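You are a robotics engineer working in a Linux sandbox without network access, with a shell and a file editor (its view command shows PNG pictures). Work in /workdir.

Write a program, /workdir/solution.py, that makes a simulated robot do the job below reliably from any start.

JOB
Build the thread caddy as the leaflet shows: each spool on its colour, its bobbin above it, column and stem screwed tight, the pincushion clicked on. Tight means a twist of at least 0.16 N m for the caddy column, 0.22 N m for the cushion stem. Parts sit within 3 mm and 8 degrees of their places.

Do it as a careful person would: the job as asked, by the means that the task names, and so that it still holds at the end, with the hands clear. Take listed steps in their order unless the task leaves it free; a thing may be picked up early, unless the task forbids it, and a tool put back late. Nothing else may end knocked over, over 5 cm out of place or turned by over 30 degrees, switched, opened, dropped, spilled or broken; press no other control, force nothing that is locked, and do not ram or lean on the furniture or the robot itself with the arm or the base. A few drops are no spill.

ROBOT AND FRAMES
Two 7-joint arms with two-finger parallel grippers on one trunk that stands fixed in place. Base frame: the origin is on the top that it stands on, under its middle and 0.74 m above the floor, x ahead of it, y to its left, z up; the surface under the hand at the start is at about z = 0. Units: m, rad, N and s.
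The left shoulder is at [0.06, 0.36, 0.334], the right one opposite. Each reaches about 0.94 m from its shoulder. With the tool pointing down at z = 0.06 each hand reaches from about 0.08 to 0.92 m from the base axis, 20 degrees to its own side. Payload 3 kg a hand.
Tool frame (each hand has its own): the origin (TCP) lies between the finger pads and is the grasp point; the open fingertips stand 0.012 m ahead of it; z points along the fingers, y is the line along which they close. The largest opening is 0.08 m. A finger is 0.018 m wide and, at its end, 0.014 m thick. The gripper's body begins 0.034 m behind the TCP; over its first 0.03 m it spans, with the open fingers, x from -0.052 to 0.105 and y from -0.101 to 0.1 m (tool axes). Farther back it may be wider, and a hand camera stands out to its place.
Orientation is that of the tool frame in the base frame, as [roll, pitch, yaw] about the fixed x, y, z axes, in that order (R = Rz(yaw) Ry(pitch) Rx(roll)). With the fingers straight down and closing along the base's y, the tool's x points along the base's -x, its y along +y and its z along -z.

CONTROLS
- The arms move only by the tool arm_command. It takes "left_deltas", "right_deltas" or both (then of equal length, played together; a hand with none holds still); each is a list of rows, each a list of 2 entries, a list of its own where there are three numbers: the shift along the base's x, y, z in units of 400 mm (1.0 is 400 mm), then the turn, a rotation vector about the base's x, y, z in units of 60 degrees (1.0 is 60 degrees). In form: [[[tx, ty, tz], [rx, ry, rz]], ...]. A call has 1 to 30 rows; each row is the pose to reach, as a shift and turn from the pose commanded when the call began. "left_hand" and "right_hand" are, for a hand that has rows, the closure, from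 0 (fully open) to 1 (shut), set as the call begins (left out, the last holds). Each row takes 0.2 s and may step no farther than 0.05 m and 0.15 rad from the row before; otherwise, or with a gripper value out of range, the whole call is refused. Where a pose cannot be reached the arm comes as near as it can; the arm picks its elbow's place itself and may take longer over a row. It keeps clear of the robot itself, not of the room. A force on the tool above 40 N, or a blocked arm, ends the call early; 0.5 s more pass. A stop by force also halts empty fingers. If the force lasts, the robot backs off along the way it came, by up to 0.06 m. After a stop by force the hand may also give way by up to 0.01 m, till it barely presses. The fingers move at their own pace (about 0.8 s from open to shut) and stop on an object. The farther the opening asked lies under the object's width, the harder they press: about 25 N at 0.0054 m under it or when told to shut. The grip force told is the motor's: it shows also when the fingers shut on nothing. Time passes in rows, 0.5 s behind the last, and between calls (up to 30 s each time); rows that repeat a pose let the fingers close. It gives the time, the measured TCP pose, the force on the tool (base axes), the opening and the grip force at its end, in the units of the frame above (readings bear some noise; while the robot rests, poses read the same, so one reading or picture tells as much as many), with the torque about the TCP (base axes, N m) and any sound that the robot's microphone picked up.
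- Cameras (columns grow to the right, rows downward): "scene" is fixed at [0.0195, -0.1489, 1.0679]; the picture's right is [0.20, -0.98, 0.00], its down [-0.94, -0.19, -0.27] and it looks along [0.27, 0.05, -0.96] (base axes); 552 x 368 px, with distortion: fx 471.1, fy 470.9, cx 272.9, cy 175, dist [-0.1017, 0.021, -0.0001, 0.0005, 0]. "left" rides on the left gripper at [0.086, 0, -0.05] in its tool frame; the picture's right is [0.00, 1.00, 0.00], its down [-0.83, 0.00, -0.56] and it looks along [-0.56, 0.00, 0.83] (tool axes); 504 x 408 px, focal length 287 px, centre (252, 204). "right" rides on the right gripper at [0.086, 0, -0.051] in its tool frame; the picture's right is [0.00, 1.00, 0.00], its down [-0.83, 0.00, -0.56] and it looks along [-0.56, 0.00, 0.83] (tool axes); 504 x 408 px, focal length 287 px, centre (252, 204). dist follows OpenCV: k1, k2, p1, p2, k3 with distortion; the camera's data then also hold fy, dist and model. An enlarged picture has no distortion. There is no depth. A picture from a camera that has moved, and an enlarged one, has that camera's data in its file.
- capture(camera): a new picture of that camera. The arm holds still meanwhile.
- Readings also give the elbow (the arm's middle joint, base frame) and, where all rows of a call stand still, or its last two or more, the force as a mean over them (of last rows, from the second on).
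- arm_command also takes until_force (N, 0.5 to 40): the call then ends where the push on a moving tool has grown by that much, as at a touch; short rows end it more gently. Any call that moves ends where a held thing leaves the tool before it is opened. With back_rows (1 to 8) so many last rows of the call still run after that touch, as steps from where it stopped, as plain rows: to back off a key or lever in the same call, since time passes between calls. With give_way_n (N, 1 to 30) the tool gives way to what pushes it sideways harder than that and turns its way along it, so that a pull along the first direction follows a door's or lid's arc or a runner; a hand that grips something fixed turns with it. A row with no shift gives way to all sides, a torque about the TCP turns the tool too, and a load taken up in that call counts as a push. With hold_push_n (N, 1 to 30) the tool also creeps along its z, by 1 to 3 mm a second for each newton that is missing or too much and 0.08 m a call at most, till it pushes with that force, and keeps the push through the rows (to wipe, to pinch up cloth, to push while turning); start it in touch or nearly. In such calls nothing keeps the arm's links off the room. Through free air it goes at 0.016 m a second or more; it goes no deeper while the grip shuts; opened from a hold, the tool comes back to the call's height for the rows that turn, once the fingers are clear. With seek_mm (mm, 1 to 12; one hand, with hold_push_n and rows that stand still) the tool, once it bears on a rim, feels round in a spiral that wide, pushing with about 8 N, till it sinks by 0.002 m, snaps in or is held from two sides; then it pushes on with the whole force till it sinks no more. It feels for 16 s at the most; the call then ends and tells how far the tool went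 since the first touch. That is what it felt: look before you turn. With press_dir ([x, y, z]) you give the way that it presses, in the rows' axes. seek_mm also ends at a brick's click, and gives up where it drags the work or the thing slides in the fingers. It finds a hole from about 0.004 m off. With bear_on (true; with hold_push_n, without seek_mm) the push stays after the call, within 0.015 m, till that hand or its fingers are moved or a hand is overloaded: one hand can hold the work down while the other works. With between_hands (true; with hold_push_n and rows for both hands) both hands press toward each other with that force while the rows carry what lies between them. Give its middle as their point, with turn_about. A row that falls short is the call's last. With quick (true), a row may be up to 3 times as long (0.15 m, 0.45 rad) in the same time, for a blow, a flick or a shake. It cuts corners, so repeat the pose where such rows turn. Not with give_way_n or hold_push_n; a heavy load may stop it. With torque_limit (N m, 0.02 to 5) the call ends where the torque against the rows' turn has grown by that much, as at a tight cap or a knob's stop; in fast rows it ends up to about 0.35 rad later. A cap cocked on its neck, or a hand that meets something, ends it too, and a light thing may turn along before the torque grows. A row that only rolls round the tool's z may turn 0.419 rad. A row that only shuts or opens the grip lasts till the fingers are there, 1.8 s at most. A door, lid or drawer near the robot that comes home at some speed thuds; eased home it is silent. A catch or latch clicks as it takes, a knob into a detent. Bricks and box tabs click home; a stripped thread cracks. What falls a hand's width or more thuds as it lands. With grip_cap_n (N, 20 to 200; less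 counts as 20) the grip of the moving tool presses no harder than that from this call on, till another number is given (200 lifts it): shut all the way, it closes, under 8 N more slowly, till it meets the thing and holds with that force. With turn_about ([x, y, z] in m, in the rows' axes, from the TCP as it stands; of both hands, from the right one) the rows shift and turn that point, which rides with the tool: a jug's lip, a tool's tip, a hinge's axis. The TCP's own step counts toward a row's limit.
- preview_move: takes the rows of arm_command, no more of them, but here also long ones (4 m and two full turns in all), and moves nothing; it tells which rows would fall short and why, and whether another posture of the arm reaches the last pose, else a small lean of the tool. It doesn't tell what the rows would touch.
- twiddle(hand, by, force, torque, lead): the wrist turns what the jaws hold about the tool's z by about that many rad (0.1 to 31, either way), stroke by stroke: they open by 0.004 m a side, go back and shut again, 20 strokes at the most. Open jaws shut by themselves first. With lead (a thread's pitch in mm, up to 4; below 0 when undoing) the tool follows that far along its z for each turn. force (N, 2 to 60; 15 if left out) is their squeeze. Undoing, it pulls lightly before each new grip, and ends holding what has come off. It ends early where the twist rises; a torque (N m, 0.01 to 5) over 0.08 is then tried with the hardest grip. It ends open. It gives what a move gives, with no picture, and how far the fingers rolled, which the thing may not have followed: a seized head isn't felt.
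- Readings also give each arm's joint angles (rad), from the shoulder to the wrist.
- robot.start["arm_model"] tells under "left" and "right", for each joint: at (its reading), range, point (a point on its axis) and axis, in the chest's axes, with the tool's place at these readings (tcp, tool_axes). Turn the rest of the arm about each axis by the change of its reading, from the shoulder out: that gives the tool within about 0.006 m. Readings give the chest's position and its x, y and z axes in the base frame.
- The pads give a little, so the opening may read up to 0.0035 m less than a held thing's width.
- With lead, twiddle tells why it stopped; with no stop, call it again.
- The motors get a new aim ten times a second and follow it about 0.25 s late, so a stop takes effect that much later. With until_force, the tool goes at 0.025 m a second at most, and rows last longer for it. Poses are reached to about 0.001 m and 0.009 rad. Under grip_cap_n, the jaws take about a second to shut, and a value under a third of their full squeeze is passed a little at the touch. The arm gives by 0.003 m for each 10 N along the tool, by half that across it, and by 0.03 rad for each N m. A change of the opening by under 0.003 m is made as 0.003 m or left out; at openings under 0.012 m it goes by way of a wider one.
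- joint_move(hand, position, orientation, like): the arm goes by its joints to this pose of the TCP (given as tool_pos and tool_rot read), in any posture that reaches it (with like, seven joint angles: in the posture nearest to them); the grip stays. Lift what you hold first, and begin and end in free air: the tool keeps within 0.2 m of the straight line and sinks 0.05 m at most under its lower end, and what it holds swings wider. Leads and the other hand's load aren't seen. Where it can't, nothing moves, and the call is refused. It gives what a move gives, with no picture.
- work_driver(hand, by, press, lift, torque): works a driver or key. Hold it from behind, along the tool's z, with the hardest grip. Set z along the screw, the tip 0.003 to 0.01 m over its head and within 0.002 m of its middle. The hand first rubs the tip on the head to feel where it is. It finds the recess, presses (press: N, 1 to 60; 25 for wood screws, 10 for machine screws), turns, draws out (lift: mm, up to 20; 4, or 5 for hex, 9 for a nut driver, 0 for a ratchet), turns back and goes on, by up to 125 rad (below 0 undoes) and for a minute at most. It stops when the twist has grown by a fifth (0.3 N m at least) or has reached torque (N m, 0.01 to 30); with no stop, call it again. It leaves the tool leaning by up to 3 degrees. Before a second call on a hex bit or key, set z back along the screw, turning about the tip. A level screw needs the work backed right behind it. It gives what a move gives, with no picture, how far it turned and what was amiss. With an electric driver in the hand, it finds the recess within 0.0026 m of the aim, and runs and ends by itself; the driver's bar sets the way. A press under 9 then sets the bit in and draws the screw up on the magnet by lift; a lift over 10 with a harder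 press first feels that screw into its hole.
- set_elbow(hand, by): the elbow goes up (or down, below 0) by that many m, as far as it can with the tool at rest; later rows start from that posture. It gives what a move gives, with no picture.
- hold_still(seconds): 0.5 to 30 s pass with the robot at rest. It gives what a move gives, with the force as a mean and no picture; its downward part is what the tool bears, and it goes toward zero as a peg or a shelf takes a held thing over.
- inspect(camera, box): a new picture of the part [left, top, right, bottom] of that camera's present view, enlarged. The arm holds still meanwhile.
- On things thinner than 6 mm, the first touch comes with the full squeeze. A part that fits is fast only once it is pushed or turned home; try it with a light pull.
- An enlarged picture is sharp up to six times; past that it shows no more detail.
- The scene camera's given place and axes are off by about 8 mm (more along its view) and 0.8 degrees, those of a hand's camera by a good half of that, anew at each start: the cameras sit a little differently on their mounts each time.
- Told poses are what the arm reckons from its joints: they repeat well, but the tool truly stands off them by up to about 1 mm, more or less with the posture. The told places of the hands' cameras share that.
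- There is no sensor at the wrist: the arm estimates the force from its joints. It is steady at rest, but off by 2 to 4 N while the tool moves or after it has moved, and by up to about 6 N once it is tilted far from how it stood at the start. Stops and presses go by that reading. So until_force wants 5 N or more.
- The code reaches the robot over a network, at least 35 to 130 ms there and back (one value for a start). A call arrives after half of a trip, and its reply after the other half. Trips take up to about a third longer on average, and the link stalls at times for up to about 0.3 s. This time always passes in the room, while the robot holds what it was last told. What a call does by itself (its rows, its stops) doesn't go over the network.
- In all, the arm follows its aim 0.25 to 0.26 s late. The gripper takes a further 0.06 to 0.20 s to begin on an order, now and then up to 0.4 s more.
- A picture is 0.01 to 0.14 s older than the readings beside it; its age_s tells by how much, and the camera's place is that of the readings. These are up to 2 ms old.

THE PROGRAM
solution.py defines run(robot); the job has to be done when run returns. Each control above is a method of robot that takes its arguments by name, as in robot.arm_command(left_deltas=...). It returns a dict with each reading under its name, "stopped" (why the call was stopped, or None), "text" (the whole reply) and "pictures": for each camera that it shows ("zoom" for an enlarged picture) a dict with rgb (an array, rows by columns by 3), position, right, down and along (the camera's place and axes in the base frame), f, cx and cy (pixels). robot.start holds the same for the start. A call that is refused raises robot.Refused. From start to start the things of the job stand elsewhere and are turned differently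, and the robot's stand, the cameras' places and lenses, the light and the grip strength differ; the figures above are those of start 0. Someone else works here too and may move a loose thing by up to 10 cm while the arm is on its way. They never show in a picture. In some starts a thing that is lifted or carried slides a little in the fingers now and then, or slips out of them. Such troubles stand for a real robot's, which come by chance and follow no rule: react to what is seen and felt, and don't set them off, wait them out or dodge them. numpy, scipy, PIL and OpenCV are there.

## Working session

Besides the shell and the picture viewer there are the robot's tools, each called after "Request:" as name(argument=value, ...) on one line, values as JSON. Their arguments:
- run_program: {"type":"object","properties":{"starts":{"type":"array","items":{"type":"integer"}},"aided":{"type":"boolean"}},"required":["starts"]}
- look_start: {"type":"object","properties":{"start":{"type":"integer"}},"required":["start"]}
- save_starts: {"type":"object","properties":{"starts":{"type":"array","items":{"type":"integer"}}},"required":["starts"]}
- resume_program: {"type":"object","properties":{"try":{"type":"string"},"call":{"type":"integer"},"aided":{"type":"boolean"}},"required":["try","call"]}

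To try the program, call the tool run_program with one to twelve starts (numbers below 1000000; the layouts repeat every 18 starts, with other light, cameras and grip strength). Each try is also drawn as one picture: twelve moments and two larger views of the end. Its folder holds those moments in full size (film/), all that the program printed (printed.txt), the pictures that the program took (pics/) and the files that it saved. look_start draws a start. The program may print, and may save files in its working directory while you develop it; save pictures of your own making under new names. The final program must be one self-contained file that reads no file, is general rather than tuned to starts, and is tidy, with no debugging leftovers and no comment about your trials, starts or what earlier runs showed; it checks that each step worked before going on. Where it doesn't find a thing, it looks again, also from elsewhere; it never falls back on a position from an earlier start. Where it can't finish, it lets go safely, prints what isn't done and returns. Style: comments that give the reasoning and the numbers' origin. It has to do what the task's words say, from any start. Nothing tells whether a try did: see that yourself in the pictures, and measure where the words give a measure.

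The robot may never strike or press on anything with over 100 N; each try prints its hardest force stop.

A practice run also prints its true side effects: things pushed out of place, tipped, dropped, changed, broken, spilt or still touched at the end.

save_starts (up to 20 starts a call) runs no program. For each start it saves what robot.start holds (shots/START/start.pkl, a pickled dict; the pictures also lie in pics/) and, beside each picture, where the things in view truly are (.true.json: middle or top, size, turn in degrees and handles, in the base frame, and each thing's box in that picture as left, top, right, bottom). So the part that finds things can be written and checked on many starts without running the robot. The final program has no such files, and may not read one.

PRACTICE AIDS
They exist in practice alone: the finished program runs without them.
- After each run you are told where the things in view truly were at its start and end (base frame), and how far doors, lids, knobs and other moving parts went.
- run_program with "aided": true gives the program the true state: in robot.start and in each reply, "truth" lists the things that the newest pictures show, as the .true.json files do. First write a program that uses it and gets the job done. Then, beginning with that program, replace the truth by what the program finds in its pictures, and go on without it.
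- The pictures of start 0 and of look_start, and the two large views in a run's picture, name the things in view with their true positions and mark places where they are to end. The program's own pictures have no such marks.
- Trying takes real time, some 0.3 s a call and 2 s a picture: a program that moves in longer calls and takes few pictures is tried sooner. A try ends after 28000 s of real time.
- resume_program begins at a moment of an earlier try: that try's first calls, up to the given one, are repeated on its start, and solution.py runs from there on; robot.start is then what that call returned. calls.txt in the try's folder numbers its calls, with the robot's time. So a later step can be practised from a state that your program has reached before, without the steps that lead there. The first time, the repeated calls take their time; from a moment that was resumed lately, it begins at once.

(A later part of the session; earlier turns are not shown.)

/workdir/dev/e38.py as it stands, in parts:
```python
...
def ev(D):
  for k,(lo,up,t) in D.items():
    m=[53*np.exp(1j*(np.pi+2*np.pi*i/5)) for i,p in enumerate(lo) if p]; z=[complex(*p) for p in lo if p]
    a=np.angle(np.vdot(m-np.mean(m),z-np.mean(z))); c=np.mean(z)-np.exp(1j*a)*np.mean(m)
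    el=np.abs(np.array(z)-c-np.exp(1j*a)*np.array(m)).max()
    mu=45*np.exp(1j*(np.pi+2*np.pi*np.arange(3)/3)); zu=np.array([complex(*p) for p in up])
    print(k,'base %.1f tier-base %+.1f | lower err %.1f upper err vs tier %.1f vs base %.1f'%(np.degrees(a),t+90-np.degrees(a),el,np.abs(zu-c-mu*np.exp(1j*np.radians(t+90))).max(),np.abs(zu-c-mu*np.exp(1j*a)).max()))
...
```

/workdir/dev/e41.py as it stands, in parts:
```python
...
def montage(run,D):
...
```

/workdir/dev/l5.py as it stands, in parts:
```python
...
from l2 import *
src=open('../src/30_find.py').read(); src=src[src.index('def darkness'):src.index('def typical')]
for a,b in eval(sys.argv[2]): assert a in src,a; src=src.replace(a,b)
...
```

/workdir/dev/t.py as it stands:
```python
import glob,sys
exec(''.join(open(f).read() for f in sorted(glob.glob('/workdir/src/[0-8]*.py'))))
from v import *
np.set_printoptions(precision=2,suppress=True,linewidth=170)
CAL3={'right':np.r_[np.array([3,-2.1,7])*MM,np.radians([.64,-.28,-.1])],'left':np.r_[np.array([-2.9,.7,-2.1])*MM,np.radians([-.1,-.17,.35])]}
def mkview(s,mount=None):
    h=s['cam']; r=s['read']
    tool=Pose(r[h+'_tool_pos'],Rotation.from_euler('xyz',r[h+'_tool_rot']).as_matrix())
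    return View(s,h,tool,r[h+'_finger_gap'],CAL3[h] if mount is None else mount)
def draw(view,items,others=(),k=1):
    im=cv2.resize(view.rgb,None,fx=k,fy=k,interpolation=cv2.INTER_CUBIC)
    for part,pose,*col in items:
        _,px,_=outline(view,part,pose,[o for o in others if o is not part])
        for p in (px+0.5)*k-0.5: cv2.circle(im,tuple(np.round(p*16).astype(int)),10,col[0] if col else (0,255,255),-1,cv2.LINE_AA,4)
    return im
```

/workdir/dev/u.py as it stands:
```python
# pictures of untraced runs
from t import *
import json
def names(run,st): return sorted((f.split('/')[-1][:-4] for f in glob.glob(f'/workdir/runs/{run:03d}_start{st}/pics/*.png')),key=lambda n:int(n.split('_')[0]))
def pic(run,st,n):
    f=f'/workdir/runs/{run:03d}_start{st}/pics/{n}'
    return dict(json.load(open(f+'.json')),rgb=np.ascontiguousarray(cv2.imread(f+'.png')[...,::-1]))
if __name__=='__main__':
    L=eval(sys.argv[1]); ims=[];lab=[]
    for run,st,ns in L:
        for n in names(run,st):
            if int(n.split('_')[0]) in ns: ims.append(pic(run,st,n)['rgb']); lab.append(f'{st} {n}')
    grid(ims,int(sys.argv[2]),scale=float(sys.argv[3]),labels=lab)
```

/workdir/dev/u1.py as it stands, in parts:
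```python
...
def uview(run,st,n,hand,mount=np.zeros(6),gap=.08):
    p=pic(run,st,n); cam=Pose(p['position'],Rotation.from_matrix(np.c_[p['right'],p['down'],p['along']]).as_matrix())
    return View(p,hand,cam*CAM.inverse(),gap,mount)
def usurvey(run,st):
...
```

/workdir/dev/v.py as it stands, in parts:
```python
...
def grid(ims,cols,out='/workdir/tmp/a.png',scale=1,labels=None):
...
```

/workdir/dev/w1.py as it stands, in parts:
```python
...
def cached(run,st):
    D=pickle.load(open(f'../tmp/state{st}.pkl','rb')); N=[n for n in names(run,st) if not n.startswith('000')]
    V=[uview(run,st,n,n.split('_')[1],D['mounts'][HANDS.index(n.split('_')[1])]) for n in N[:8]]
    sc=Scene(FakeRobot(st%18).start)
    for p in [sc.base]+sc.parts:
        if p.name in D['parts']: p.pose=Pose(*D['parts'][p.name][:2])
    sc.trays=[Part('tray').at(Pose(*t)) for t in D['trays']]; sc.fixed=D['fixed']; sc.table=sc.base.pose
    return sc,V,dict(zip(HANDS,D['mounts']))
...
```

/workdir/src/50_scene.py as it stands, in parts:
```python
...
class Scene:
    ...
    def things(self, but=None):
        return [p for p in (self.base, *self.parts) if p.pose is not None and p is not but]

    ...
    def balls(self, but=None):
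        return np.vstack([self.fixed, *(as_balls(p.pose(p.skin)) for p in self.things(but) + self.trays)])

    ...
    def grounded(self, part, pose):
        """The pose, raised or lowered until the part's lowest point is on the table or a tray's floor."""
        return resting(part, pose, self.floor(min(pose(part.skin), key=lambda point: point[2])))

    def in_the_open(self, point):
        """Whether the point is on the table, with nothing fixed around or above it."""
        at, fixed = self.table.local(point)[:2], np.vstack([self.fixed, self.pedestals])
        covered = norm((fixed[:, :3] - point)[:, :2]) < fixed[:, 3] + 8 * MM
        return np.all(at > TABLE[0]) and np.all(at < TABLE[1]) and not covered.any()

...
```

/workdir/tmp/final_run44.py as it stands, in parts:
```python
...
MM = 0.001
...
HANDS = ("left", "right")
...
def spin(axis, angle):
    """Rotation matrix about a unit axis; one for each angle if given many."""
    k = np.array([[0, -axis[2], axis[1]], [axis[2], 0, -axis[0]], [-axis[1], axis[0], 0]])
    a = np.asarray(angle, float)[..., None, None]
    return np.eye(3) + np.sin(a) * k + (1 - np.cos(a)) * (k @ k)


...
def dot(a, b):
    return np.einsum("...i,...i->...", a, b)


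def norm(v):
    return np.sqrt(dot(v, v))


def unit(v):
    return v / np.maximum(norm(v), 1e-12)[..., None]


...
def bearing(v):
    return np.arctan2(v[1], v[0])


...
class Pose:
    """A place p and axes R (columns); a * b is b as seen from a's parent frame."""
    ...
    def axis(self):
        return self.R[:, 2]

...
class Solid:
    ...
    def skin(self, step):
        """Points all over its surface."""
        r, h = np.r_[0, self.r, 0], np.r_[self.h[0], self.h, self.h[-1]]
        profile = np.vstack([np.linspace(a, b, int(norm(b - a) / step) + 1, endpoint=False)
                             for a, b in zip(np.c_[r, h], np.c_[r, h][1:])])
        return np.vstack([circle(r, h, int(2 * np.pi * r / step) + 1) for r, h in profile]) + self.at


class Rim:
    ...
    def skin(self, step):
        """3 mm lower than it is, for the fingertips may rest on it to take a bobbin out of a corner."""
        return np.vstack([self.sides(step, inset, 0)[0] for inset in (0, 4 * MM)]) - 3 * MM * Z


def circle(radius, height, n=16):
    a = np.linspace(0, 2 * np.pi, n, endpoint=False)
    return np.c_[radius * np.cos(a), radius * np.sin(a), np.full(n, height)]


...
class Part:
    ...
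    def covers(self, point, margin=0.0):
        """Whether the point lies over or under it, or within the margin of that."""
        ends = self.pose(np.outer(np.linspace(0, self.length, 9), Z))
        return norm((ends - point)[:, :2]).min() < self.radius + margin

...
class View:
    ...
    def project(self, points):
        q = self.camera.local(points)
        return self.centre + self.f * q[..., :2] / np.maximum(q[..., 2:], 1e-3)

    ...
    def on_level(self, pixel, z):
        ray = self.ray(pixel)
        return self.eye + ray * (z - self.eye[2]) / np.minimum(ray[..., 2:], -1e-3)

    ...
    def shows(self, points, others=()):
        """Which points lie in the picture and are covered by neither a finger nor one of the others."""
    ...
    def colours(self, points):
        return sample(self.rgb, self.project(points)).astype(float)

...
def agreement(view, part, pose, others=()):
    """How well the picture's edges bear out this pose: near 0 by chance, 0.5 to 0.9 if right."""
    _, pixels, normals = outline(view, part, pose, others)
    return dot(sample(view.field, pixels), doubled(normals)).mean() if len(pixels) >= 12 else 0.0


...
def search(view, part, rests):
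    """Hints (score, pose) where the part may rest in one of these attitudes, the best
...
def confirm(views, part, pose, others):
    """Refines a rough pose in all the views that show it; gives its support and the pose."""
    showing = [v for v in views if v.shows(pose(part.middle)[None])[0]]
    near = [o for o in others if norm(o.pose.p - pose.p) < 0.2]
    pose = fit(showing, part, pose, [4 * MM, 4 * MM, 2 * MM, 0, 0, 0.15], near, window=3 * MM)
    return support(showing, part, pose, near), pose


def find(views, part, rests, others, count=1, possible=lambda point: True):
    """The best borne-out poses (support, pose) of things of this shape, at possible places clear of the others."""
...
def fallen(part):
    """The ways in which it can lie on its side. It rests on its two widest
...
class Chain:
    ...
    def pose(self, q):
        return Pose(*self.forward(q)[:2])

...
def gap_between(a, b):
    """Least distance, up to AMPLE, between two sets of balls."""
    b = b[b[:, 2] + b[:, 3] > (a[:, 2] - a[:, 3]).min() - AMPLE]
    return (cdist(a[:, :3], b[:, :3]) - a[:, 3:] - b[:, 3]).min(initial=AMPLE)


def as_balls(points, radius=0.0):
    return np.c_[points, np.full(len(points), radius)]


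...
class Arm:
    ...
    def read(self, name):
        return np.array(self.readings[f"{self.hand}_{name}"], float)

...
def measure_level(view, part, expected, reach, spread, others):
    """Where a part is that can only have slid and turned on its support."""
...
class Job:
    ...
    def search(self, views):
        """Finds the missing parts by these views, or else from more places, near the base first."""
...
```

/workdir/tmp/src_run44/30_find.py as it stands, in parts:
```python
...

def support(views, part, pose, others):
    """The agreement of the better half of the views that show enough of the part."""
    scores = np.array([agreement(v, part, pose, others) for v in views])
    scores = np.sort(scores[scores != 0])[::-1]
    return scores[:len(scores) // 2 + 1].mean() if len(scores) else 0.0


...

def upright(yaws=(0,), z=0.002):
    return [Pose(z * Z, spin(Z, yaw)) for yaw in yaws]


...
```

```bash
cd /workdir/dev; cut -c1-260 e38.py | grep -v '^1[01][0-9]:' ; grep '^100:' e38.py; grep -v '^1[012][0-9]:' e41.py | cut -c1-300
```

```text
import numpy as np
# true end places (mm): lower spools r,o,y,g,t (None if unlisted), upper b,pu,pi ; tier turn
D={100:([(228,216),(262,165),(322,180),(325,243),(267,265)],[(237,216),(303,174),(305,252)],-92),
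def ev(D):
  for k,(lo,up,t) in D.items():
    m=[53*np.exp(1j*(np.pi+2*np.pi*i/5)) for i,p in enumerate(lo) if p]; z=[complex(*p) for p in lo if p]
    a=np.angle(np.vdot(m-np.mean(m),z-np.mean(z))); c=np.mean(z)-np.exp(1j*a)*np.mean(m)
    el=np.abs(np.array(z)-c-np.exp(1j*a)*np.array(m)).max()
    mu=45*np.exp(1j*(np.pi+2*np.pi*np.arange(3)/3)); zu=np.array([complex(*p) for p in up])
    print(k,'base %.1f tier-base %+.1f | lower err %.1f upper err vs tier %.1f vs base %.1f'%(np.degrees(a),t+90-np.degrees(a),el,np.abs(zu-c-mu*np.exp(1j*np.radians(t+90))).max(),np.abs(zu-c-mu*np.exp(1j*a)).max()))
if __name__=='__main__': ev(D)
# for an untraced run: the last picture centred on each peg's bobbin, and the end of the film
import numpy as np,json,glob,cv2,sys
def montage(run,D):
  rows=[]
  for k,(lo,up,t) in D.items():
    m=[53*np.exp(1j*(np.pi+2*np.pi*i/5)) for i,p in enumerate(lo) if p]; z=[complex(*p) for p in lo if p]
    a=np.angle(np.vdot(m-np.mean(m),z-np.mean(z))); c=np.mean(z)-np.exp(1j*a)*np.mean(m)
    P=[(c+53*np.exp(1j*(a+np.pi+2*np.pi*i/5)),78) for i in range(5)]+[(c+45*np.exp(1j*(np.radians(t+270)+2*np.pi*i/3)),176) for i in range(3)]
    J=[(f,json.load(open(f))) for f in sorted(glob.glob(f'../runs/{run:03d}_start{k}/pics/*zoom.json'),key=lambda f:int(f.split('/')[-1].split('_')[0]))]
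    row=[np.zeros((100,50,3),np.uint8)]; cv2.putText(row[0],str(k),(2,55),0,.6,(0,255,255),1)
    for w,h in P:
        p=np.array([w.real,w.imag,h])/1000; im=np.zeros((100,124,3),np.uint8)
        for f,j in J:
            q=np.array([j['right'],j['down'],j['along']])@(p-j['position']); u=j['f']*q[:2]/q[2]+[j['cx']-252,j['cy']-204]
            if 0<q[2]<.3 and np.hypot(*u)<65 and j['f']/q[2]>4500: im=cv2.resize(cv2.imread(f[:-4]+'png'),(124,100),interpolation=cv2.INTER_AREA)
        row.append(im)
    e=cv2.imread(sorted(glob.glob(f'../runs/{run:03d}_start{k}/film/*'))[-1]); H,W=e.shape[:2]
    row.append(cv2.resize(e[int(.25*H):int(.75*H),int(.3*W):int(.8*W)],(160,100),interpolation=cv2.INTER_AREA))
    rows.append(np.hstack(row))
  cv2.imwrite('../tmp/a.png',np.vstack(rows))
if __name__=='__main__':
    from e38 import D; montage(38,D)
```

```bash
cd /workdir/dev; cat > e44v.py <<'E'
from e38 import ev
from e41 import montage
D={119:([(219,142),(256,92),(316,113),(314,175),(254,192)],[(226,142),(294,103),(294,182)],-90),
123:([(276,150),(307,95),(367,106),(375,169),(319,194)],[(284,149),(346,101),(356,179)],-98),
124:([(265,200),(299,148),(359,164),(362,226),(304,248)],[(273,198),(339,157),(341,236)],-91),
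125:([(258,14),(295,-35),(354,-17),(354,45),(295,65)],[(267,14),(335,-25),(334,53)],-89),
126:([(205,-130),(246,-177),(303,-154),(299,-91),(237,-76)],[(213,-130),(284,-161),(276,-84)],-83),
127:([(257,108),(289,55),(349,70),(354,132),(297,156)],[(264,111),(326,63),(336,141)],-97),
128:([(262,25),(295,-28),(355,-13),(359,50),(302,72)],[(270,25),(335,-18),(339,59)],-93),
129:([(246,99),(276,45),(338,56),(345,118),(288,145)],[(254,96),(318,51),(324,129)],-95),
130:([(200,248),(240,200),(297,222),(294,285),(234,301)],[(208,248),(278,214),(272,292)],-86),
131:([(258,81),(292,30),(352,47),(355,108),(297,130)],[(266,82),(332,39),(335,117)],-93),
132:([None,(232,81),(292,99),(295,160),(235,182)],[(205,134),(271,91),(275,169)],-93),
133:([(188,249),(229,203),(287,228),(281,289),(219,303)],[(196,250),(267,219),(259,296)],-84)}
ev(D); montage(44,D)
E
python e44v.py
```

```text
119 base 1.4 tier-base -1.4 | lower err 0.8 upper err vs tier 1.1 vs base 1.8
123 base -7.2 tier-base -0.8 | lower err 0.9 upper err vs tier 0.9 vs base 0.6
124 base -2.9 tier-base +1.9 | lower err 0.4 upper err vs tier 1.0 vs base 1.6
125 base -0.1 tier-base +1.1 | lower err 1.0 upper err vs tier 1.2 vs base 1.4
126 base 4.5 tier-base +2.5 | lower err 1.0 upper err vs tier 1.2 vs base 1.8
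127 base -4.4 tier-base -2.6 | lower err 0.7 upper err vs tier 1.4 vs base 3.4
128 base -3.8 tier-base +0.8 | lower err 0.8 upper err vs tier 1.5 vs base 1.3
129 base -7.0 tier-base +2.0 | lower err 0.8 upper err vs tier 0.9 vs base 2.1
130 base 3.2 tier-base +0.8 | lower err 0.7 upper err vs tier 0.8 vs base 1.4
131 base -2.5 tier-base -0.5 | lower err 0.8 upper err vs tier 0.8 vs base 0.8
132 base -2.0 tier-base -1.0 | lower err 1.0 upper err vs tier 0.8 vs base 1.5
133 base 5.6 tier-base +0.4 | lower err 0.8 upper err vs tier 1.0 vs base 1.2
```

View /workdir/tmp/a.png

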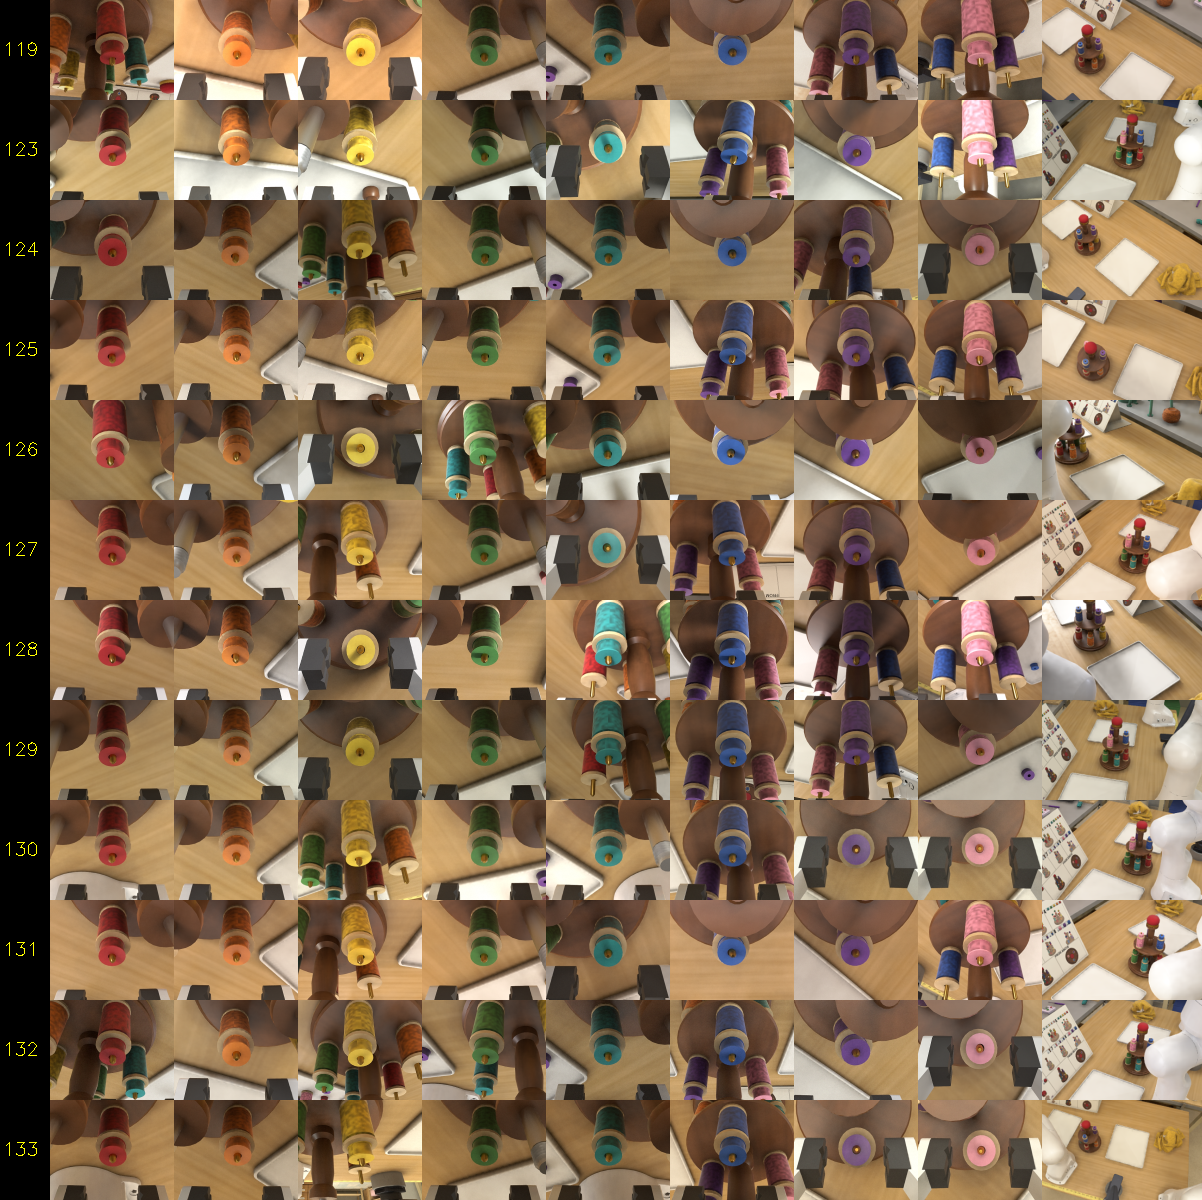

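```bash
cd /workdir/dev; python - <<'E'
from u import *
ims=[];lab=[]
for st in (119,123,*range(124,134)):
    e=cv2.imread(sorted(glob.glob(f'../runs/044_start{st}/film/*'))[-1])[...,::-1]; H,W=e.shape[:2]
    ims.append(cv2.resize(np.ascontiguousarray(e[int(.1*H):int(.7*H),int(.22*W):int(.72*W)]),(450,380))); lab.append(str(st))
grid(ims,4,scale=1,labels=lab)
import shutil; shutil.copy('../tmp/a.png','../tmp/b.png')
N=names(44,125); print(' '.join(n.replace('_zoom','z').replace('_left','L').replace('_right','R') for n in N[30:330]))
Z_=[n for n in N if 'zoom' in n and 140<int(n.split('_')[0])<900]; print(len(Z_))
grid([pic(44,125,n)['rgb'] for n in Z_[:108]],12,scale=.32,labels=Z_[:108])
E
```

```text
131z 140z 145z 148z 160L 162L 165L 168L 175R 177R 180R 184R 187z 188z 191z 194z 197z 204z 208z 220z 227L 229L 233L 236L 242R 244R 248R 251R 254z 255z 257z 261z 264z 266z 273L 276L 279L 287R 289R 292R 294R 297z 299z 302z 305z 308z 311z 319L 321L 327R 330R 333R 336R 339z 345L 348L 351L 359R 361R 364R 371L 373L 377L 380L 386R 388R 391R 394R 397z 398z 402z 405z 407z 409z 415L 419L 422L 429R 431R 434R 436R 440z 442z 444z 450L 452L 459R 462R 466R 468R 470z 474z 477z 483L 486L 490L 497R 499R 502R 509z 512L 514L 517L 520L 527R 529R 532R 535R 538z 539z 541z 543z 546z 553L 556L 559L 566R 568R 571R 573R 575z 579z 582z 585z 588z 594L 596L 602R 605R 609R 611R 614z 619z 623z 625z 632L 635L 638L 646R 648R 651R 658L 660L 663L 666L 672R 674R 677R 680R 683z 684z 688z 690z 693z 696z 701z 703z 714z 717z 725z 731z 734z 735z 744z 748z 751z 758L 760L 763L 766L 772R 774R 777R 780R 784z 785z 788z 795z 798z 803z 806z 809z 810z 820z 827z 830z 836z 841z 844z 845z 855z 863z 866z 871z 876z 879z 880z 890z 902z 905z 910z 915z 918z 919z 927z 935z 938z 943z 946z 949z 950z 959z 965z 968z 974z 978z 981z 982z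 990z 994z 997z 1003z 1005z 1008z 1009z 1017z 1027z 1030z 1035z 1038z 1041z 1042z 1051z 1060z 1063z 1068z 1071z 1074z 1075z 1084z 1086z 1089z 1090z 1101z 1102z 1111z 1113z 1116z 1117z 1126z 1128z 1131z 1132z 1144z 1145z 1155z 1156z 1165z 1167z 1170z 1171z 1179z 1180z 1189z 1197z 1200z 1205z 1209z 1212z 1213z 1229z 1232z 1237z 1241z 1244z 1245z 1254z 1258z 1261z 1266z 1271z 1274z 1275z 1287z 1292z 1295z 1300z 1305z 1308z 1309z 1321z 1322z 1331z 1332z 1342z 1345z 1348z 1349z 1358z 1363z
91
```

View /workdir/tmp/b.png

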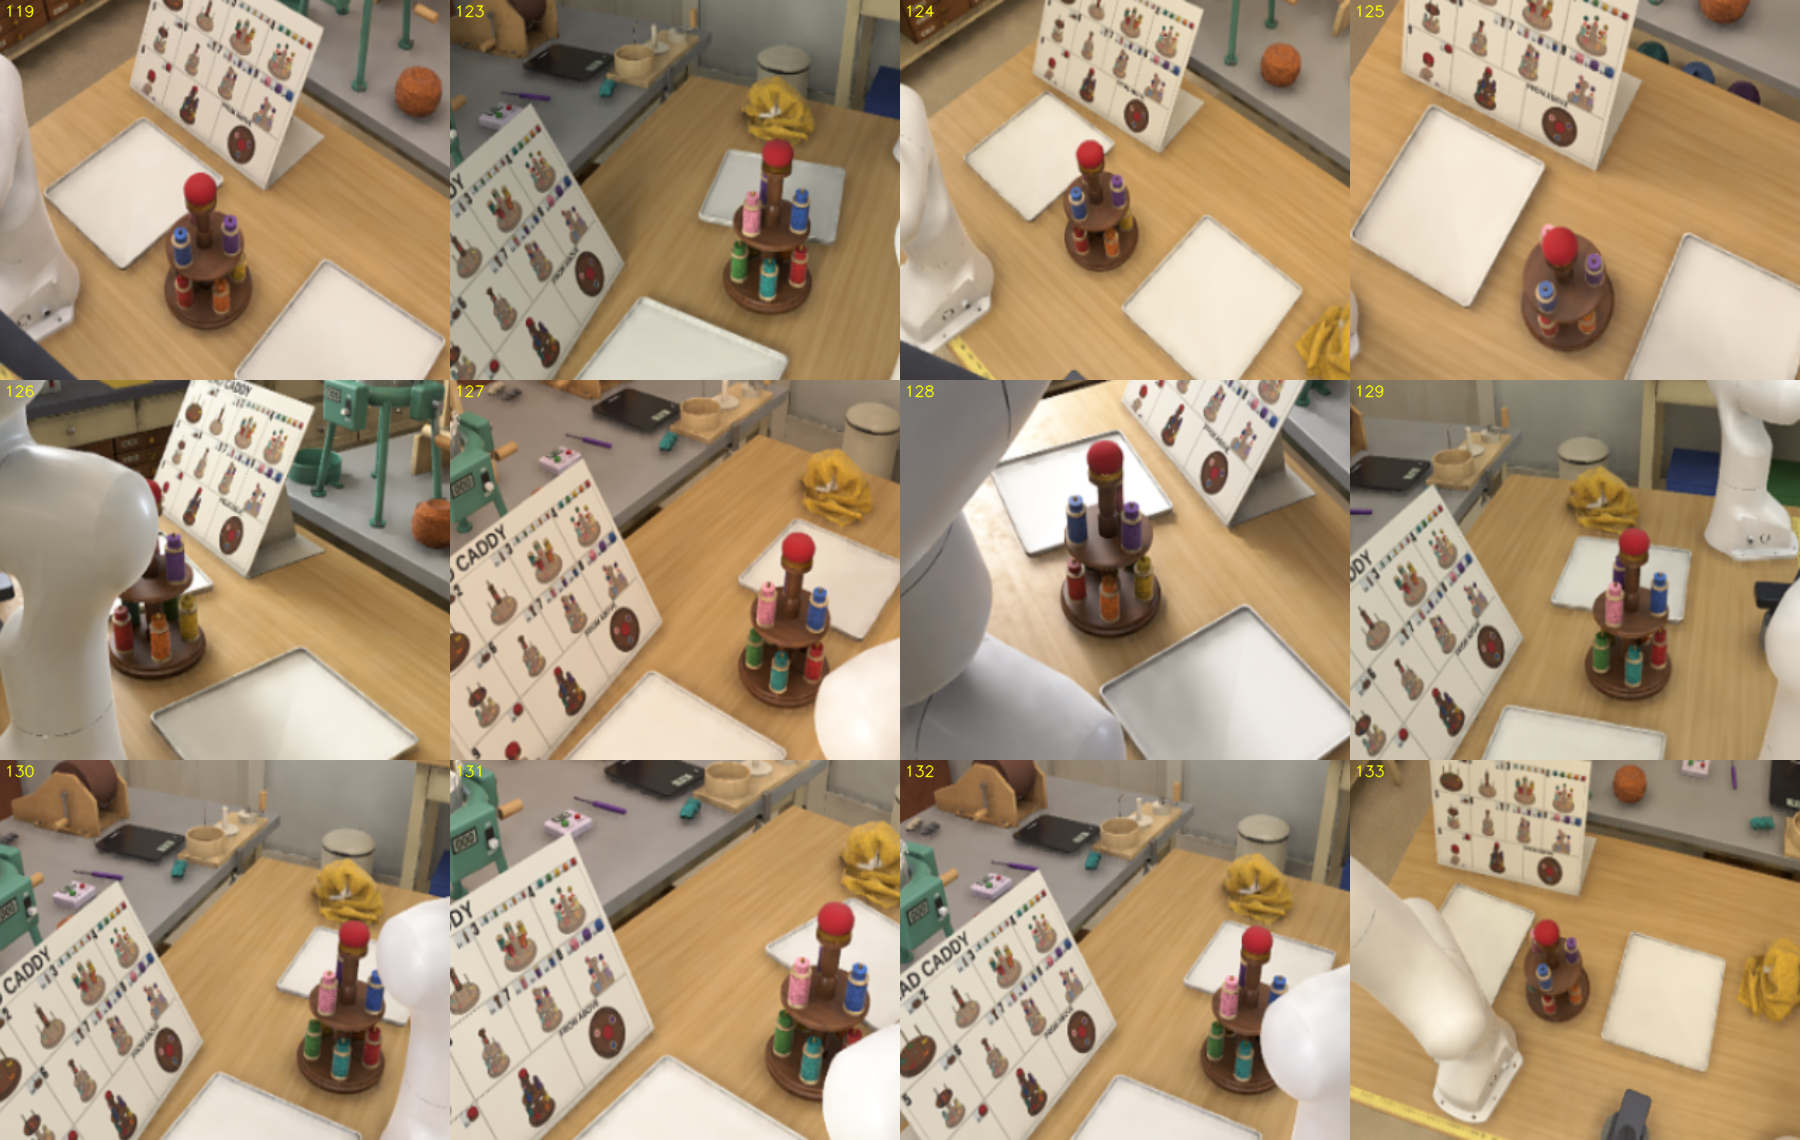

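View /workdir/tmp/a.png

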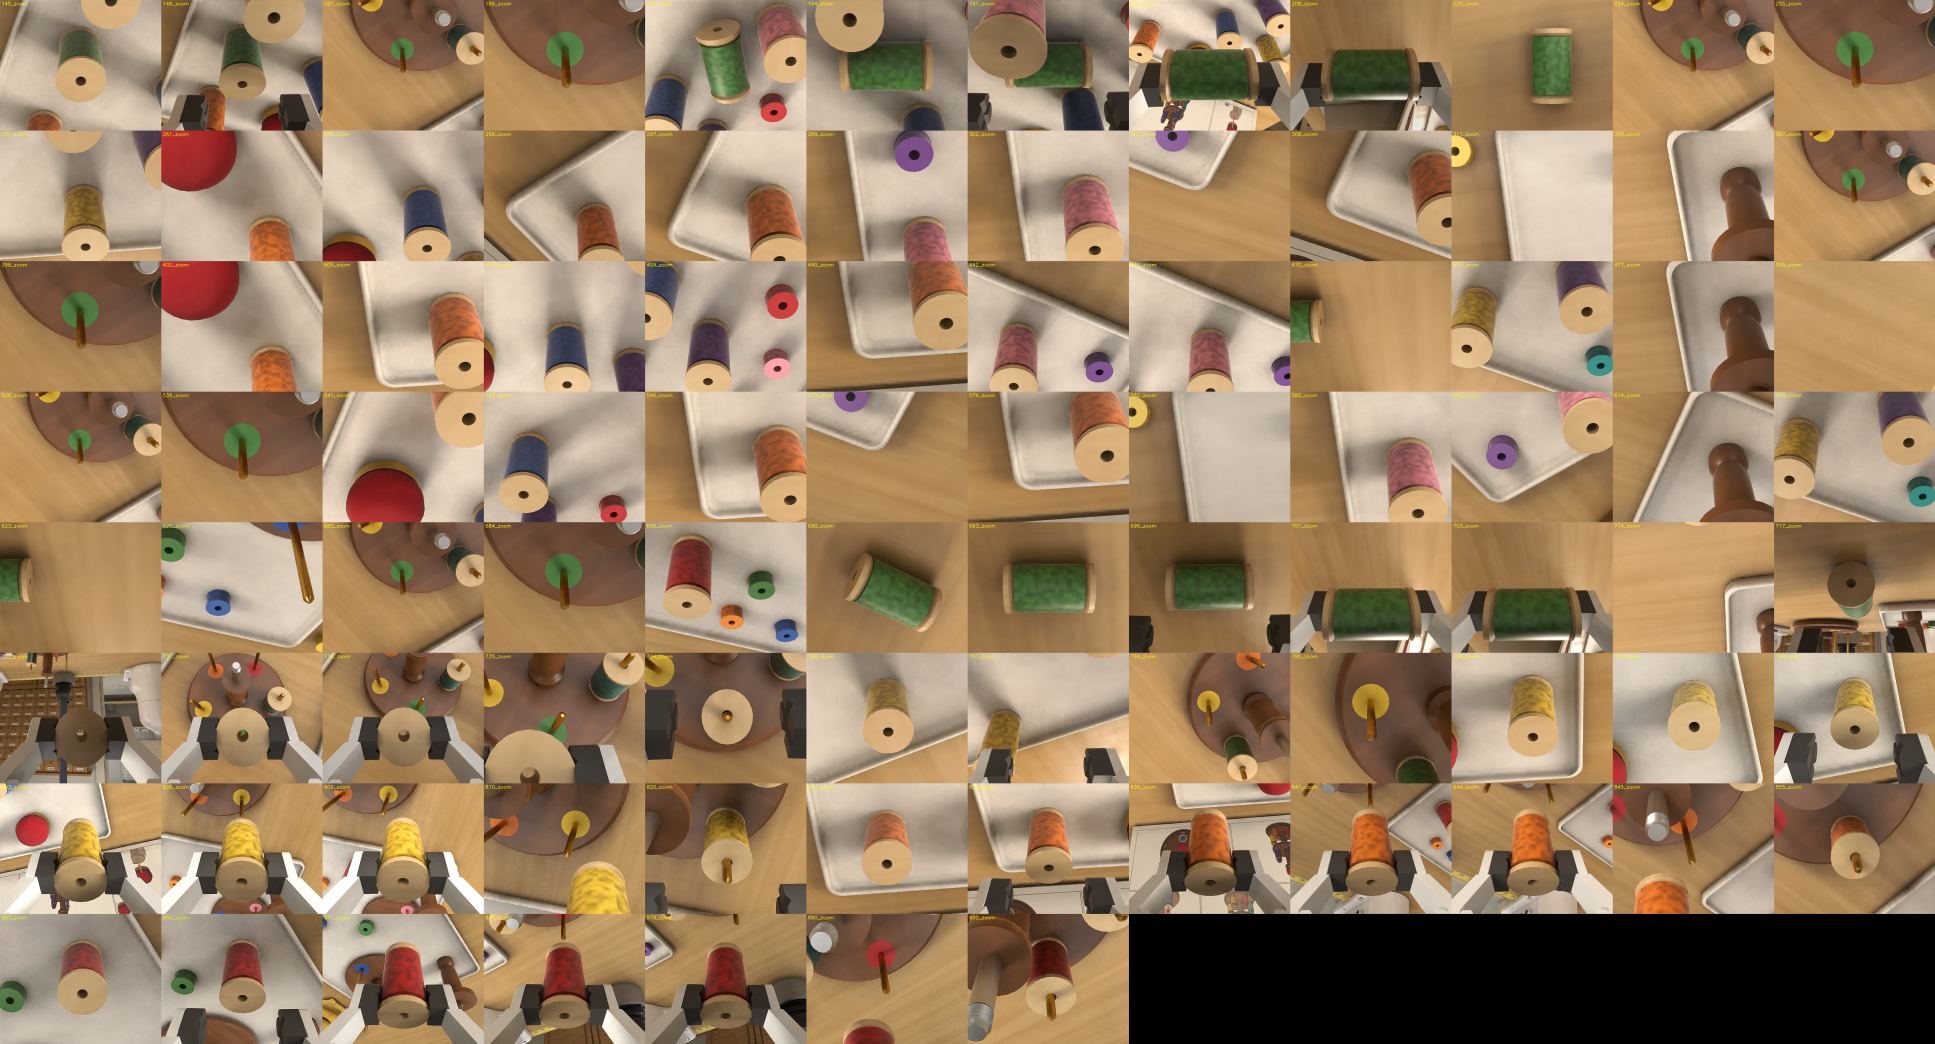

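```bash
cd /workdir/dev; cat > v1.py <<'E'
from w1 import *
import os
def cache(run,st):
  if not os.path.exists(f'../tmp/state{st}.pkl'):
    sc,V,M=usurvey(run,st)
    pickle.dump(dict(mounts=[M[h] for h in HANDS],parts={p.name:(p.pose.p,p.pose.R,p.fitted) for p in sc.things()},trays=[(t.pose.p,t.pose.R) for t in sc.trays],fixed=sc.fixed),open(f'../tmp/state{st}.pkl','wb'))
  return cached(run,st)
def upto(sc,name):
    for p in sc.parts:
        if p.name==name: p.pose=None; return p
        p.pose,p.fitted=p.home,True
def full(run,st,M,a,b,gap=.06): return [uview(run,st,n,n.split('_')[1],M[n.split('_')[1]],gap) for n in names(run,st) if 'zoom' not in n and a<=int(n.split('_')[0])<=b]
if __name__=='__main__':
  sc,V,M=cache(44,125); part=upto(sc,'green spool')
  for n in ('220_zoom','693_zoom'):
   for h in HANDS:
    v=uview(44,125,n,h,M[h],.06); s,p=search(v,part,fallen(part))[0]; true=measure_level(v,part,p,.008,.001,[]); print(n,h,'%.2f'%s,true(part.middle)*1000,np.degrees(bearing(true.axis)),'agree %.2f'%agreement(v,part,true),'aimed',v.on_level(v.size/2,.0145)*1000)
  for a,b in ((227,251),(273,294),(319,336),(371,394),(658,680)):
    V=full(44,125,M,a,b); print(a,b)
    for v in V:
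        if v.shows(true(part.middle)[None],sc.things())[0]:
            H=[(s,p) for s,p in search(v,part,fallen(part)) if sc.in_the_open(p(part.middle)) and not any(o.covers(p(part.middle)) for o in sc.things()) and v.shows(p(part.middle)[None],sc.things())[0]]
            print('  ',v.hand,'agree %.2f'%agreement(v,part,true),[(i,round(float(s),2),round(norm(p(part.middle)-true(part.middle))*1e3),round(np.degrees(bearing(p.axis)))) for i,(s,p) in enumerate(H) if norm(p(part.middle)-true(part.middle))<.025],[round(float(s),2) for s,p in H[:12:3]])
    print('  found',[(round(float(s),2),round(norm(p(part.middle)-true(part.middle))*1e3)) for s,p in find(V,part,fallen(part),sc.things(),4,sc.in_the_open)],'true support %.2f'%confirm(V,part,true,sc.things())[0])
    if a==227: grid([v.rgb for v in V],4,scale=.95)
E
OMP_NUM_THREADS=1 timeout 500 python v1.py
```

```text
220_zoom left 0.44 [607.35 -54.46  15.14] 0.9329934291419931 agree 0.62 aimed [607.92 -67.71  14.5 ]
220_zoom right 0.45 [603.31 -56.69  15.67] 0.24001630208620617 agree 0.66 aimed [603.55 -70.15  14.5 ]
693_zoom left 0.59 [601.78 -53.43  14.52] 0.646961461406127 agree 0.50 aimed [602.4  -53.94  14.5 ]
693_zoom right 0.58 [603.07 -56.92  14.69] 0.17998017851833062 agree 0.73 aimed [603.4  -57.31  14.5 ]
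227 251
   right agree 0.59 [(2, 0.42, 5, 0)] [0.46, 0.42, 0.34, 0.31]
  found [(0.28, 373), (0.28, 426), (0.27, 357), (0.24, 294)] true support 0.56
273 294
   right agree 0.61 [] [0.44, 0.37, 0.31, 0.28]
   right agree 0.64 [(0, 0.36, 9, 10), (3, 0.26, 18, 30)] [0.36, 0.26, 0.21]
  found [(0.34, 298), (0.26, 405), (0.25, 381), (0.25, 287)] true support 0.62
319 336
   right agree 0.71 [(0, 0.39, 9, 170)] [0.39, 0.31, 0.23, 0.2]
  found [(0.11, 296), (0.08, 425), (0.05, 10), (0.03, 279)] true support 0.72
371 394
   right agree 0.61 [(1, 0.42, 5, 0)] [0.45, 0.41, 0.34, 0.31]
  found [(0.3, 358), (0.28, 298), (0.28, 374), (0.22, 288)] true support 0.57
658 680
   right agree 0.55 [(0, 0.42, 6, 0), (4, 0.38, 8, 80)] [0.42, 0.41, 0.34, 0.3]
  found [(0.3, 337), (0.29, 357), (0.26, 374), (0.25, 425)] true support 0.55
```

View /workdir/tmp/a.png

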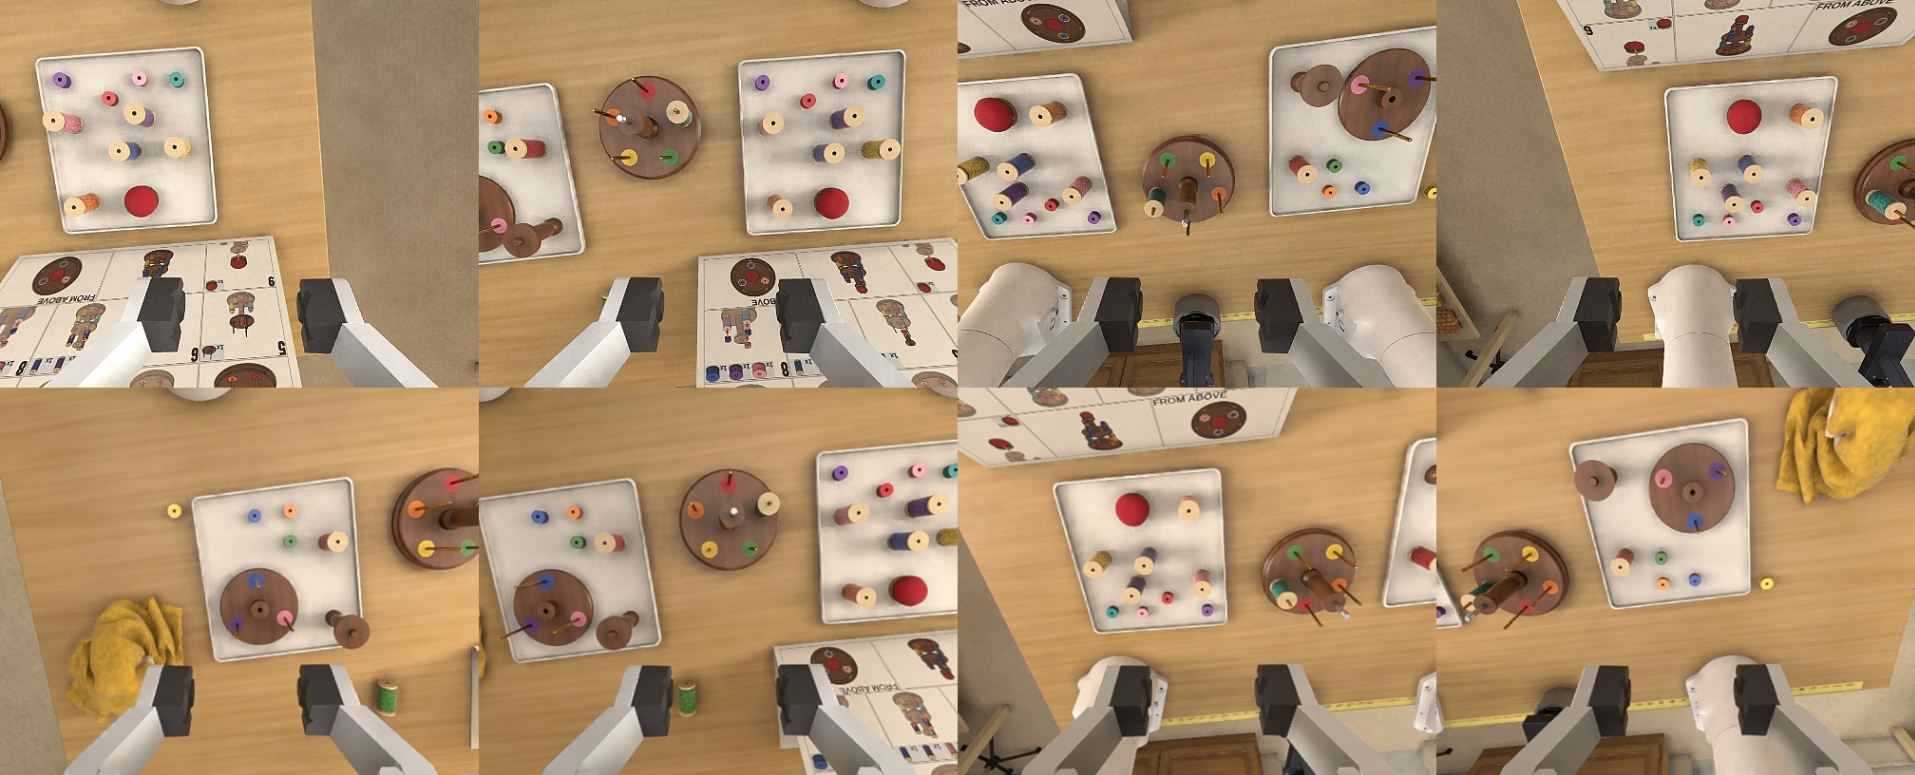

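```bash
cd /workdir/dev; cat > v2.py <<'E'
# bench of lying spools and bobbins, with cached hints
from v1 import *
import colorsys
def paint(v,part,pose,others,thread,cream):
    pts=part.solids[0].skin(.4*MM); w=pose(pts); n=unit(pts*[1,1,0])@pose.R.T
    cap=np.min(np.abs(pts[:,2:]-np.array([0,part.length])),1)<1e-5; n[cap]=np.sign(pts[cap,2:]-.005)*pose.axis
    f=dot(n,v.eye-w)>0; pts,w,n=pts[f],w[f],n[f]
    s=v.shows(w,[o for o in others if norm((o.pose.p-pose(part.middle))[:2])<.1+o.radius])
    if not s.any(): return v
    pts,w,n=pts[s],w[s],n[s]; e=5.5*MM if part.kind=='spool' else MM; end=(pts[:,2:]<e)|(pts[:,2:]>part.length-e)
    c=np.where(end,cream if part.kind=='spool' else thread*1.3,thread)*(0.6+0.4*n[:,2:])*np.where(norm(pts[:,:2])<3*MM,.3,1)[:,None]
    o=np.argsort(-norm(w-v.eye)); px=((v.project(w[o])+.5)*2).astype(int)
    big=cv2.resize(v.rgb,None,fx=2,fy=2,interpolation=cv2.INTER_NEAREST).astype(np.float32); m=np.zeros(big.shape[:2],np.float32); big[px[:,1],px[:,0]]=c[o]; m[px[:,1],px[:,0]]=1
    sm=cv2.GaussianBlur(cv2.resize(big,None,fx=.5,fy=.5,interpolation=cv2.INTER_AREA),(0,0),.8); m=cv2.dilate(cv2.resize(m,None,fx=.5,fy=.5,interpolation=cv2.INTER_AREA),np.ones((3,3)))>0
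    v=copy.copy(v); v.rgb=np.where(m[...,None],np.clip(sm+np.random.randn(*sm.shape)*2,0,255),v.rgb).astype(np.uint8)
    v.log=cv2.GaussianBlur(np.log(v.rgb.astype(np.float32)+25),(0,0),1.0); v._field=None; return v
TH=dict(red=(.65,.25,.3),orange=(.9,.6,.4),yellow=(.8,.8,.4),green=(.38,.65,.45),teal=(.25,.62,.8),blue=(.3,.45,1.0),purple=(.48,.38,.9),pink=(.9,.68,1.0))
def case(i):
    if i<4:
        sc,V,M=cache(44,125); part=upto(sc,'green spool')
        return sc,full(44,125,M,*((227,251),(273,294),(319,336),(658,680))[i]),part,Pose((.603,-.0569,.0145),spin(Y,np.pi/2))*Pose(-part.middle)
    rng=np.random.default_rng(i); sc,V,M=cached(*K[i%24]); old=rng.choice([p for p in sc.things() if p.kind==('spool','spool','bobbin')[i%3]]); part=old.at(None); balls=sc.balls()
    while True:
        at=old.pose.p+np.r_[rng.normal(0,.035,2),0] if i%2 else sc.base.pose.p+np.r_[rng.uniform(-.15,.33),rng.uniform(-.45,.5),0]
        pose=sc.grounded(part,Pose(at,spin(Z,rng.uniform(0,7))@spin(Y,np.pi/2))*Pose(-part.middle))
        if gap_between(as_balls(pose(part.skin)),balls)>3*MM and sc.in_the_open(at) and not any(o.covers(at) for o in sc.things()): break
    q=np.vstack([p.pose(circle(.009,.05)) for p in sc.things() if p.kind=='spool']); cream={h:np.median(np.vstack([v.colours(q[v.shows(q)]) for v in V if v.hand==h]),0) for h in HANDS}
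    return sc,[paint(v,part,pose,sc.things(),cream[v.hand]*TH[part.colour],cream[v.hand]) for v in V],part,pose
def load(i):
    f=f'../tmp/lie{i}.pkl'
    if not os.path.exists(f):
        c=case(i)
        for v in c[1]: v.hints=search(v,c[2],fallen(c[2]))
        pickle.dump(c,open(f,'wb'))
    return pickle.load(open(f,'rb'))
if __name__=='__main__':
    import time
    src=open(sys.argv[2] if len(sys.argv)>2 else '../src/30_find.py').read(); exec(src[src.index('def support'):src.index('def upright')]); _s=search
    out=[];T=0
    for i in eval(sys.argv[1]):
        search=_s; sc,V,part,true=load(i); search=lambda v,*a:v.hints; t=time.time()
        F=[f for f in find(V,part,fallen(part),sc.things(),4,sc.in_the_open) if f[0]>.2]; T+=time.time()-t
        r=[(k,s) for k,(s,p) in enumerate(F) if norm(p(part.middle)-true(part.middle))<8*MM and abs(p.axis@true.axis)>.96]
        out.append(f'{i}{part.kind[0]}:'+(f'{r[0][0]}/{r[0][1]:.2f}' if r else f'MISS({part.colour},v{sum(v.shows(true(part.middle)[None],sc.things())[0] for v in V)},true {confirm(V,part,true,sc.things())[0]:.2f})'))
    print(*out,'| t %.1f'%(T/len(out)))
E
export OMP_NUM_THREADS=1; (timeout 550 python v2.py "range(0,22)" > ../tmp/o0 2>&1 &  timeout 550 python v2.py "range(22,44)" > ../tmp/o1 2>&1; wait); cat ../tmp/o0 ../tmp/o1
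```

```text
0s:MISS(green,v1,true 0.56) 1s:MISS(green,v2,true 0.62) 2s:MISS(green,v1,true 0.72) 3s:MISS(green,v1,true 0.55) 4s:MISS(pink,v3,true 0.46) 5b:MISS(pink,v4,true 0.63) 6s:0/0.34 7s:0/0.45 8b:MISS(pink,v2,true 0.55) 9s:0/0.30 10s:0/0.46 11b:3/0.24 12s:0/0.67 13s:0/0.47 14b:2/0.27 15s:0/0.46 16s:0/0.50 17b:MISS(pink,v6,true 0.49) 18s:0/0.52 19s:0/0.77 20b:0/0.56 21s:0/0.39 | t 1.2
22s:0/0.56 23b:0/0.61 24s:0/0.54 25s:0/0.41 26b:0/0.64 27s:MISS(teal,v5,true 0.60) 28s:2/0.29 29b:MISS(blue,v6,true 0.58) 30s:0/0.65 31s:0/0.65 32b:MISS(blue,v5,true 0.67) 33s:0/0.69 34s:0/0.56 35b:1/0.38 36s:0/0.65 37s:0/0.53 38b:MISS(green,v4,true 0.60) 39s:MISS(blue,v3,true 0.54) 40s:0/0.51 41b:MISS(pink,v6,true 0.70) 42s:3/0.22 43s:0/0.64 | t 1.2
```

```bash
cd /workdir/dev; cat > v3.py <<'E'
from v2 import *
ims=[]
for i in eval(sys.argv[1]):
    sc,V,part,true=load(i); T=sc.things(); print(i,part.name,true(part.middle)*1000,end=': ')
    W=[v for v in V if v.shows(true(part.middle)[None],T)[0]]
    for v in W:
        H=[(s,p) for s,p in v.hints if sc.in_the_open(p(part.middle)) and not any(o.covers(p(part.middle)) for o in T) and v.shows(p(part.middle)[None],T)[0]]
        print([f'#{k} {s:.2f} {norm(p(part.middle)-true(part.middle))*1e3:.0f}mm {np.degrees(np.arccos(min(1,abs(p.axis@true.axis)))):.0f}d' for k,(s,p) in enumerate(H) if norm(p(part.middle)-true(part.middle))<.012][:1],end=' ')
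    print()
    for k in range(2):
        v=W[min(k,len(W)-1)]; c=v.project(true(part.middle)); ims.append(cv2.resize(cv2.getRectSubPix(v.rgb,(100,80),tuple(map(float,c))),None,fx=2,fy=2))
grid(ims,8,scale=1)
E
OMP_NUM_THREADS=1 timeout 550 python v3.py "[4,5,8,17,27,29,32,38,39,41,42,11]"
```

```text
4 pink spool [414.62 545.75  14.5 ]: [] [] ['#2 0.35 3mm 2d'] 
5 pink bobbin [335.88 396.59  14.25]: ['#0 0.52 2mm 6d'] ['#6 0.48 7mm 4d'] ['#3 0.31 8mm 6d'] ['#7 0.48 6mm 6d'] 
8 pink bobbin [ 581.54 -272.74   10.25]: [] ['#4 0.34 6mm 6d'] 
17 pink bobbin [247.61 278.58  14.25]: [] [] [] [] ['#1 0.51 10mm 88d'] [] 
27 teal spool [ 339.6  -219.42   18.5 ]: ['#2 0.35 6mm 15d'] ['#0 0.52 9mm 15d'] ['#0 0.49 4mm 5d'] ['#0 0.50 5mm 5d'] ['#0 0.47 4mm 5d'] 
29 blue bobbin [ 247.19 -114.97   14.25]: ['#7 0.44 8mm 66d'] ['#9 0.37 4mm 14d'] ['#10 0.35 8mm 74d'] ['#6 0.38 10mm 66d'] ['#1 0.55 11mm 86d'] ['#17 0.29 5mm 26d'] 
32 blue bobbin [ 382.32 -217.24   10.25]: [] [] ['#0 0.43 6mm 0d'] [] ['#7 0.32 5mm 0d'] 
38 green bobbin [220.43 364.75  14.25]: [] [] ['#0 0.61 6mm 35d'] [] 
39 blue spool [292.75 563.16  18.5 ]: ['#0 0.51 6mm 8d'] ['#0 0.57 4mm 2d'] ['#0 0.59 6mm 2d'] 
41 pink bobbin [210.65 338.98  14.25]: ['#7 0.39 8mm 15d'] ['#5 0.49 7mm 15d'] [] [] ['#2 0.51 7mm 5d'] ['#2 0.41 5mm 25d'] 
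42 teal spool [175.34 691.8   14.5 ]: ['#0 0.41 8mm 5d'] ['#0 0.37 8mm 5d'] 
11 green bobbin [294.2  -24.67  10.25]: [] [] ['#1 0.60 2mm 2d'] ['#5 0.47 6mm 2d'] ['#7 0.38 11mm 12d'] ['#5 0.30 6mm 18d'] 
```

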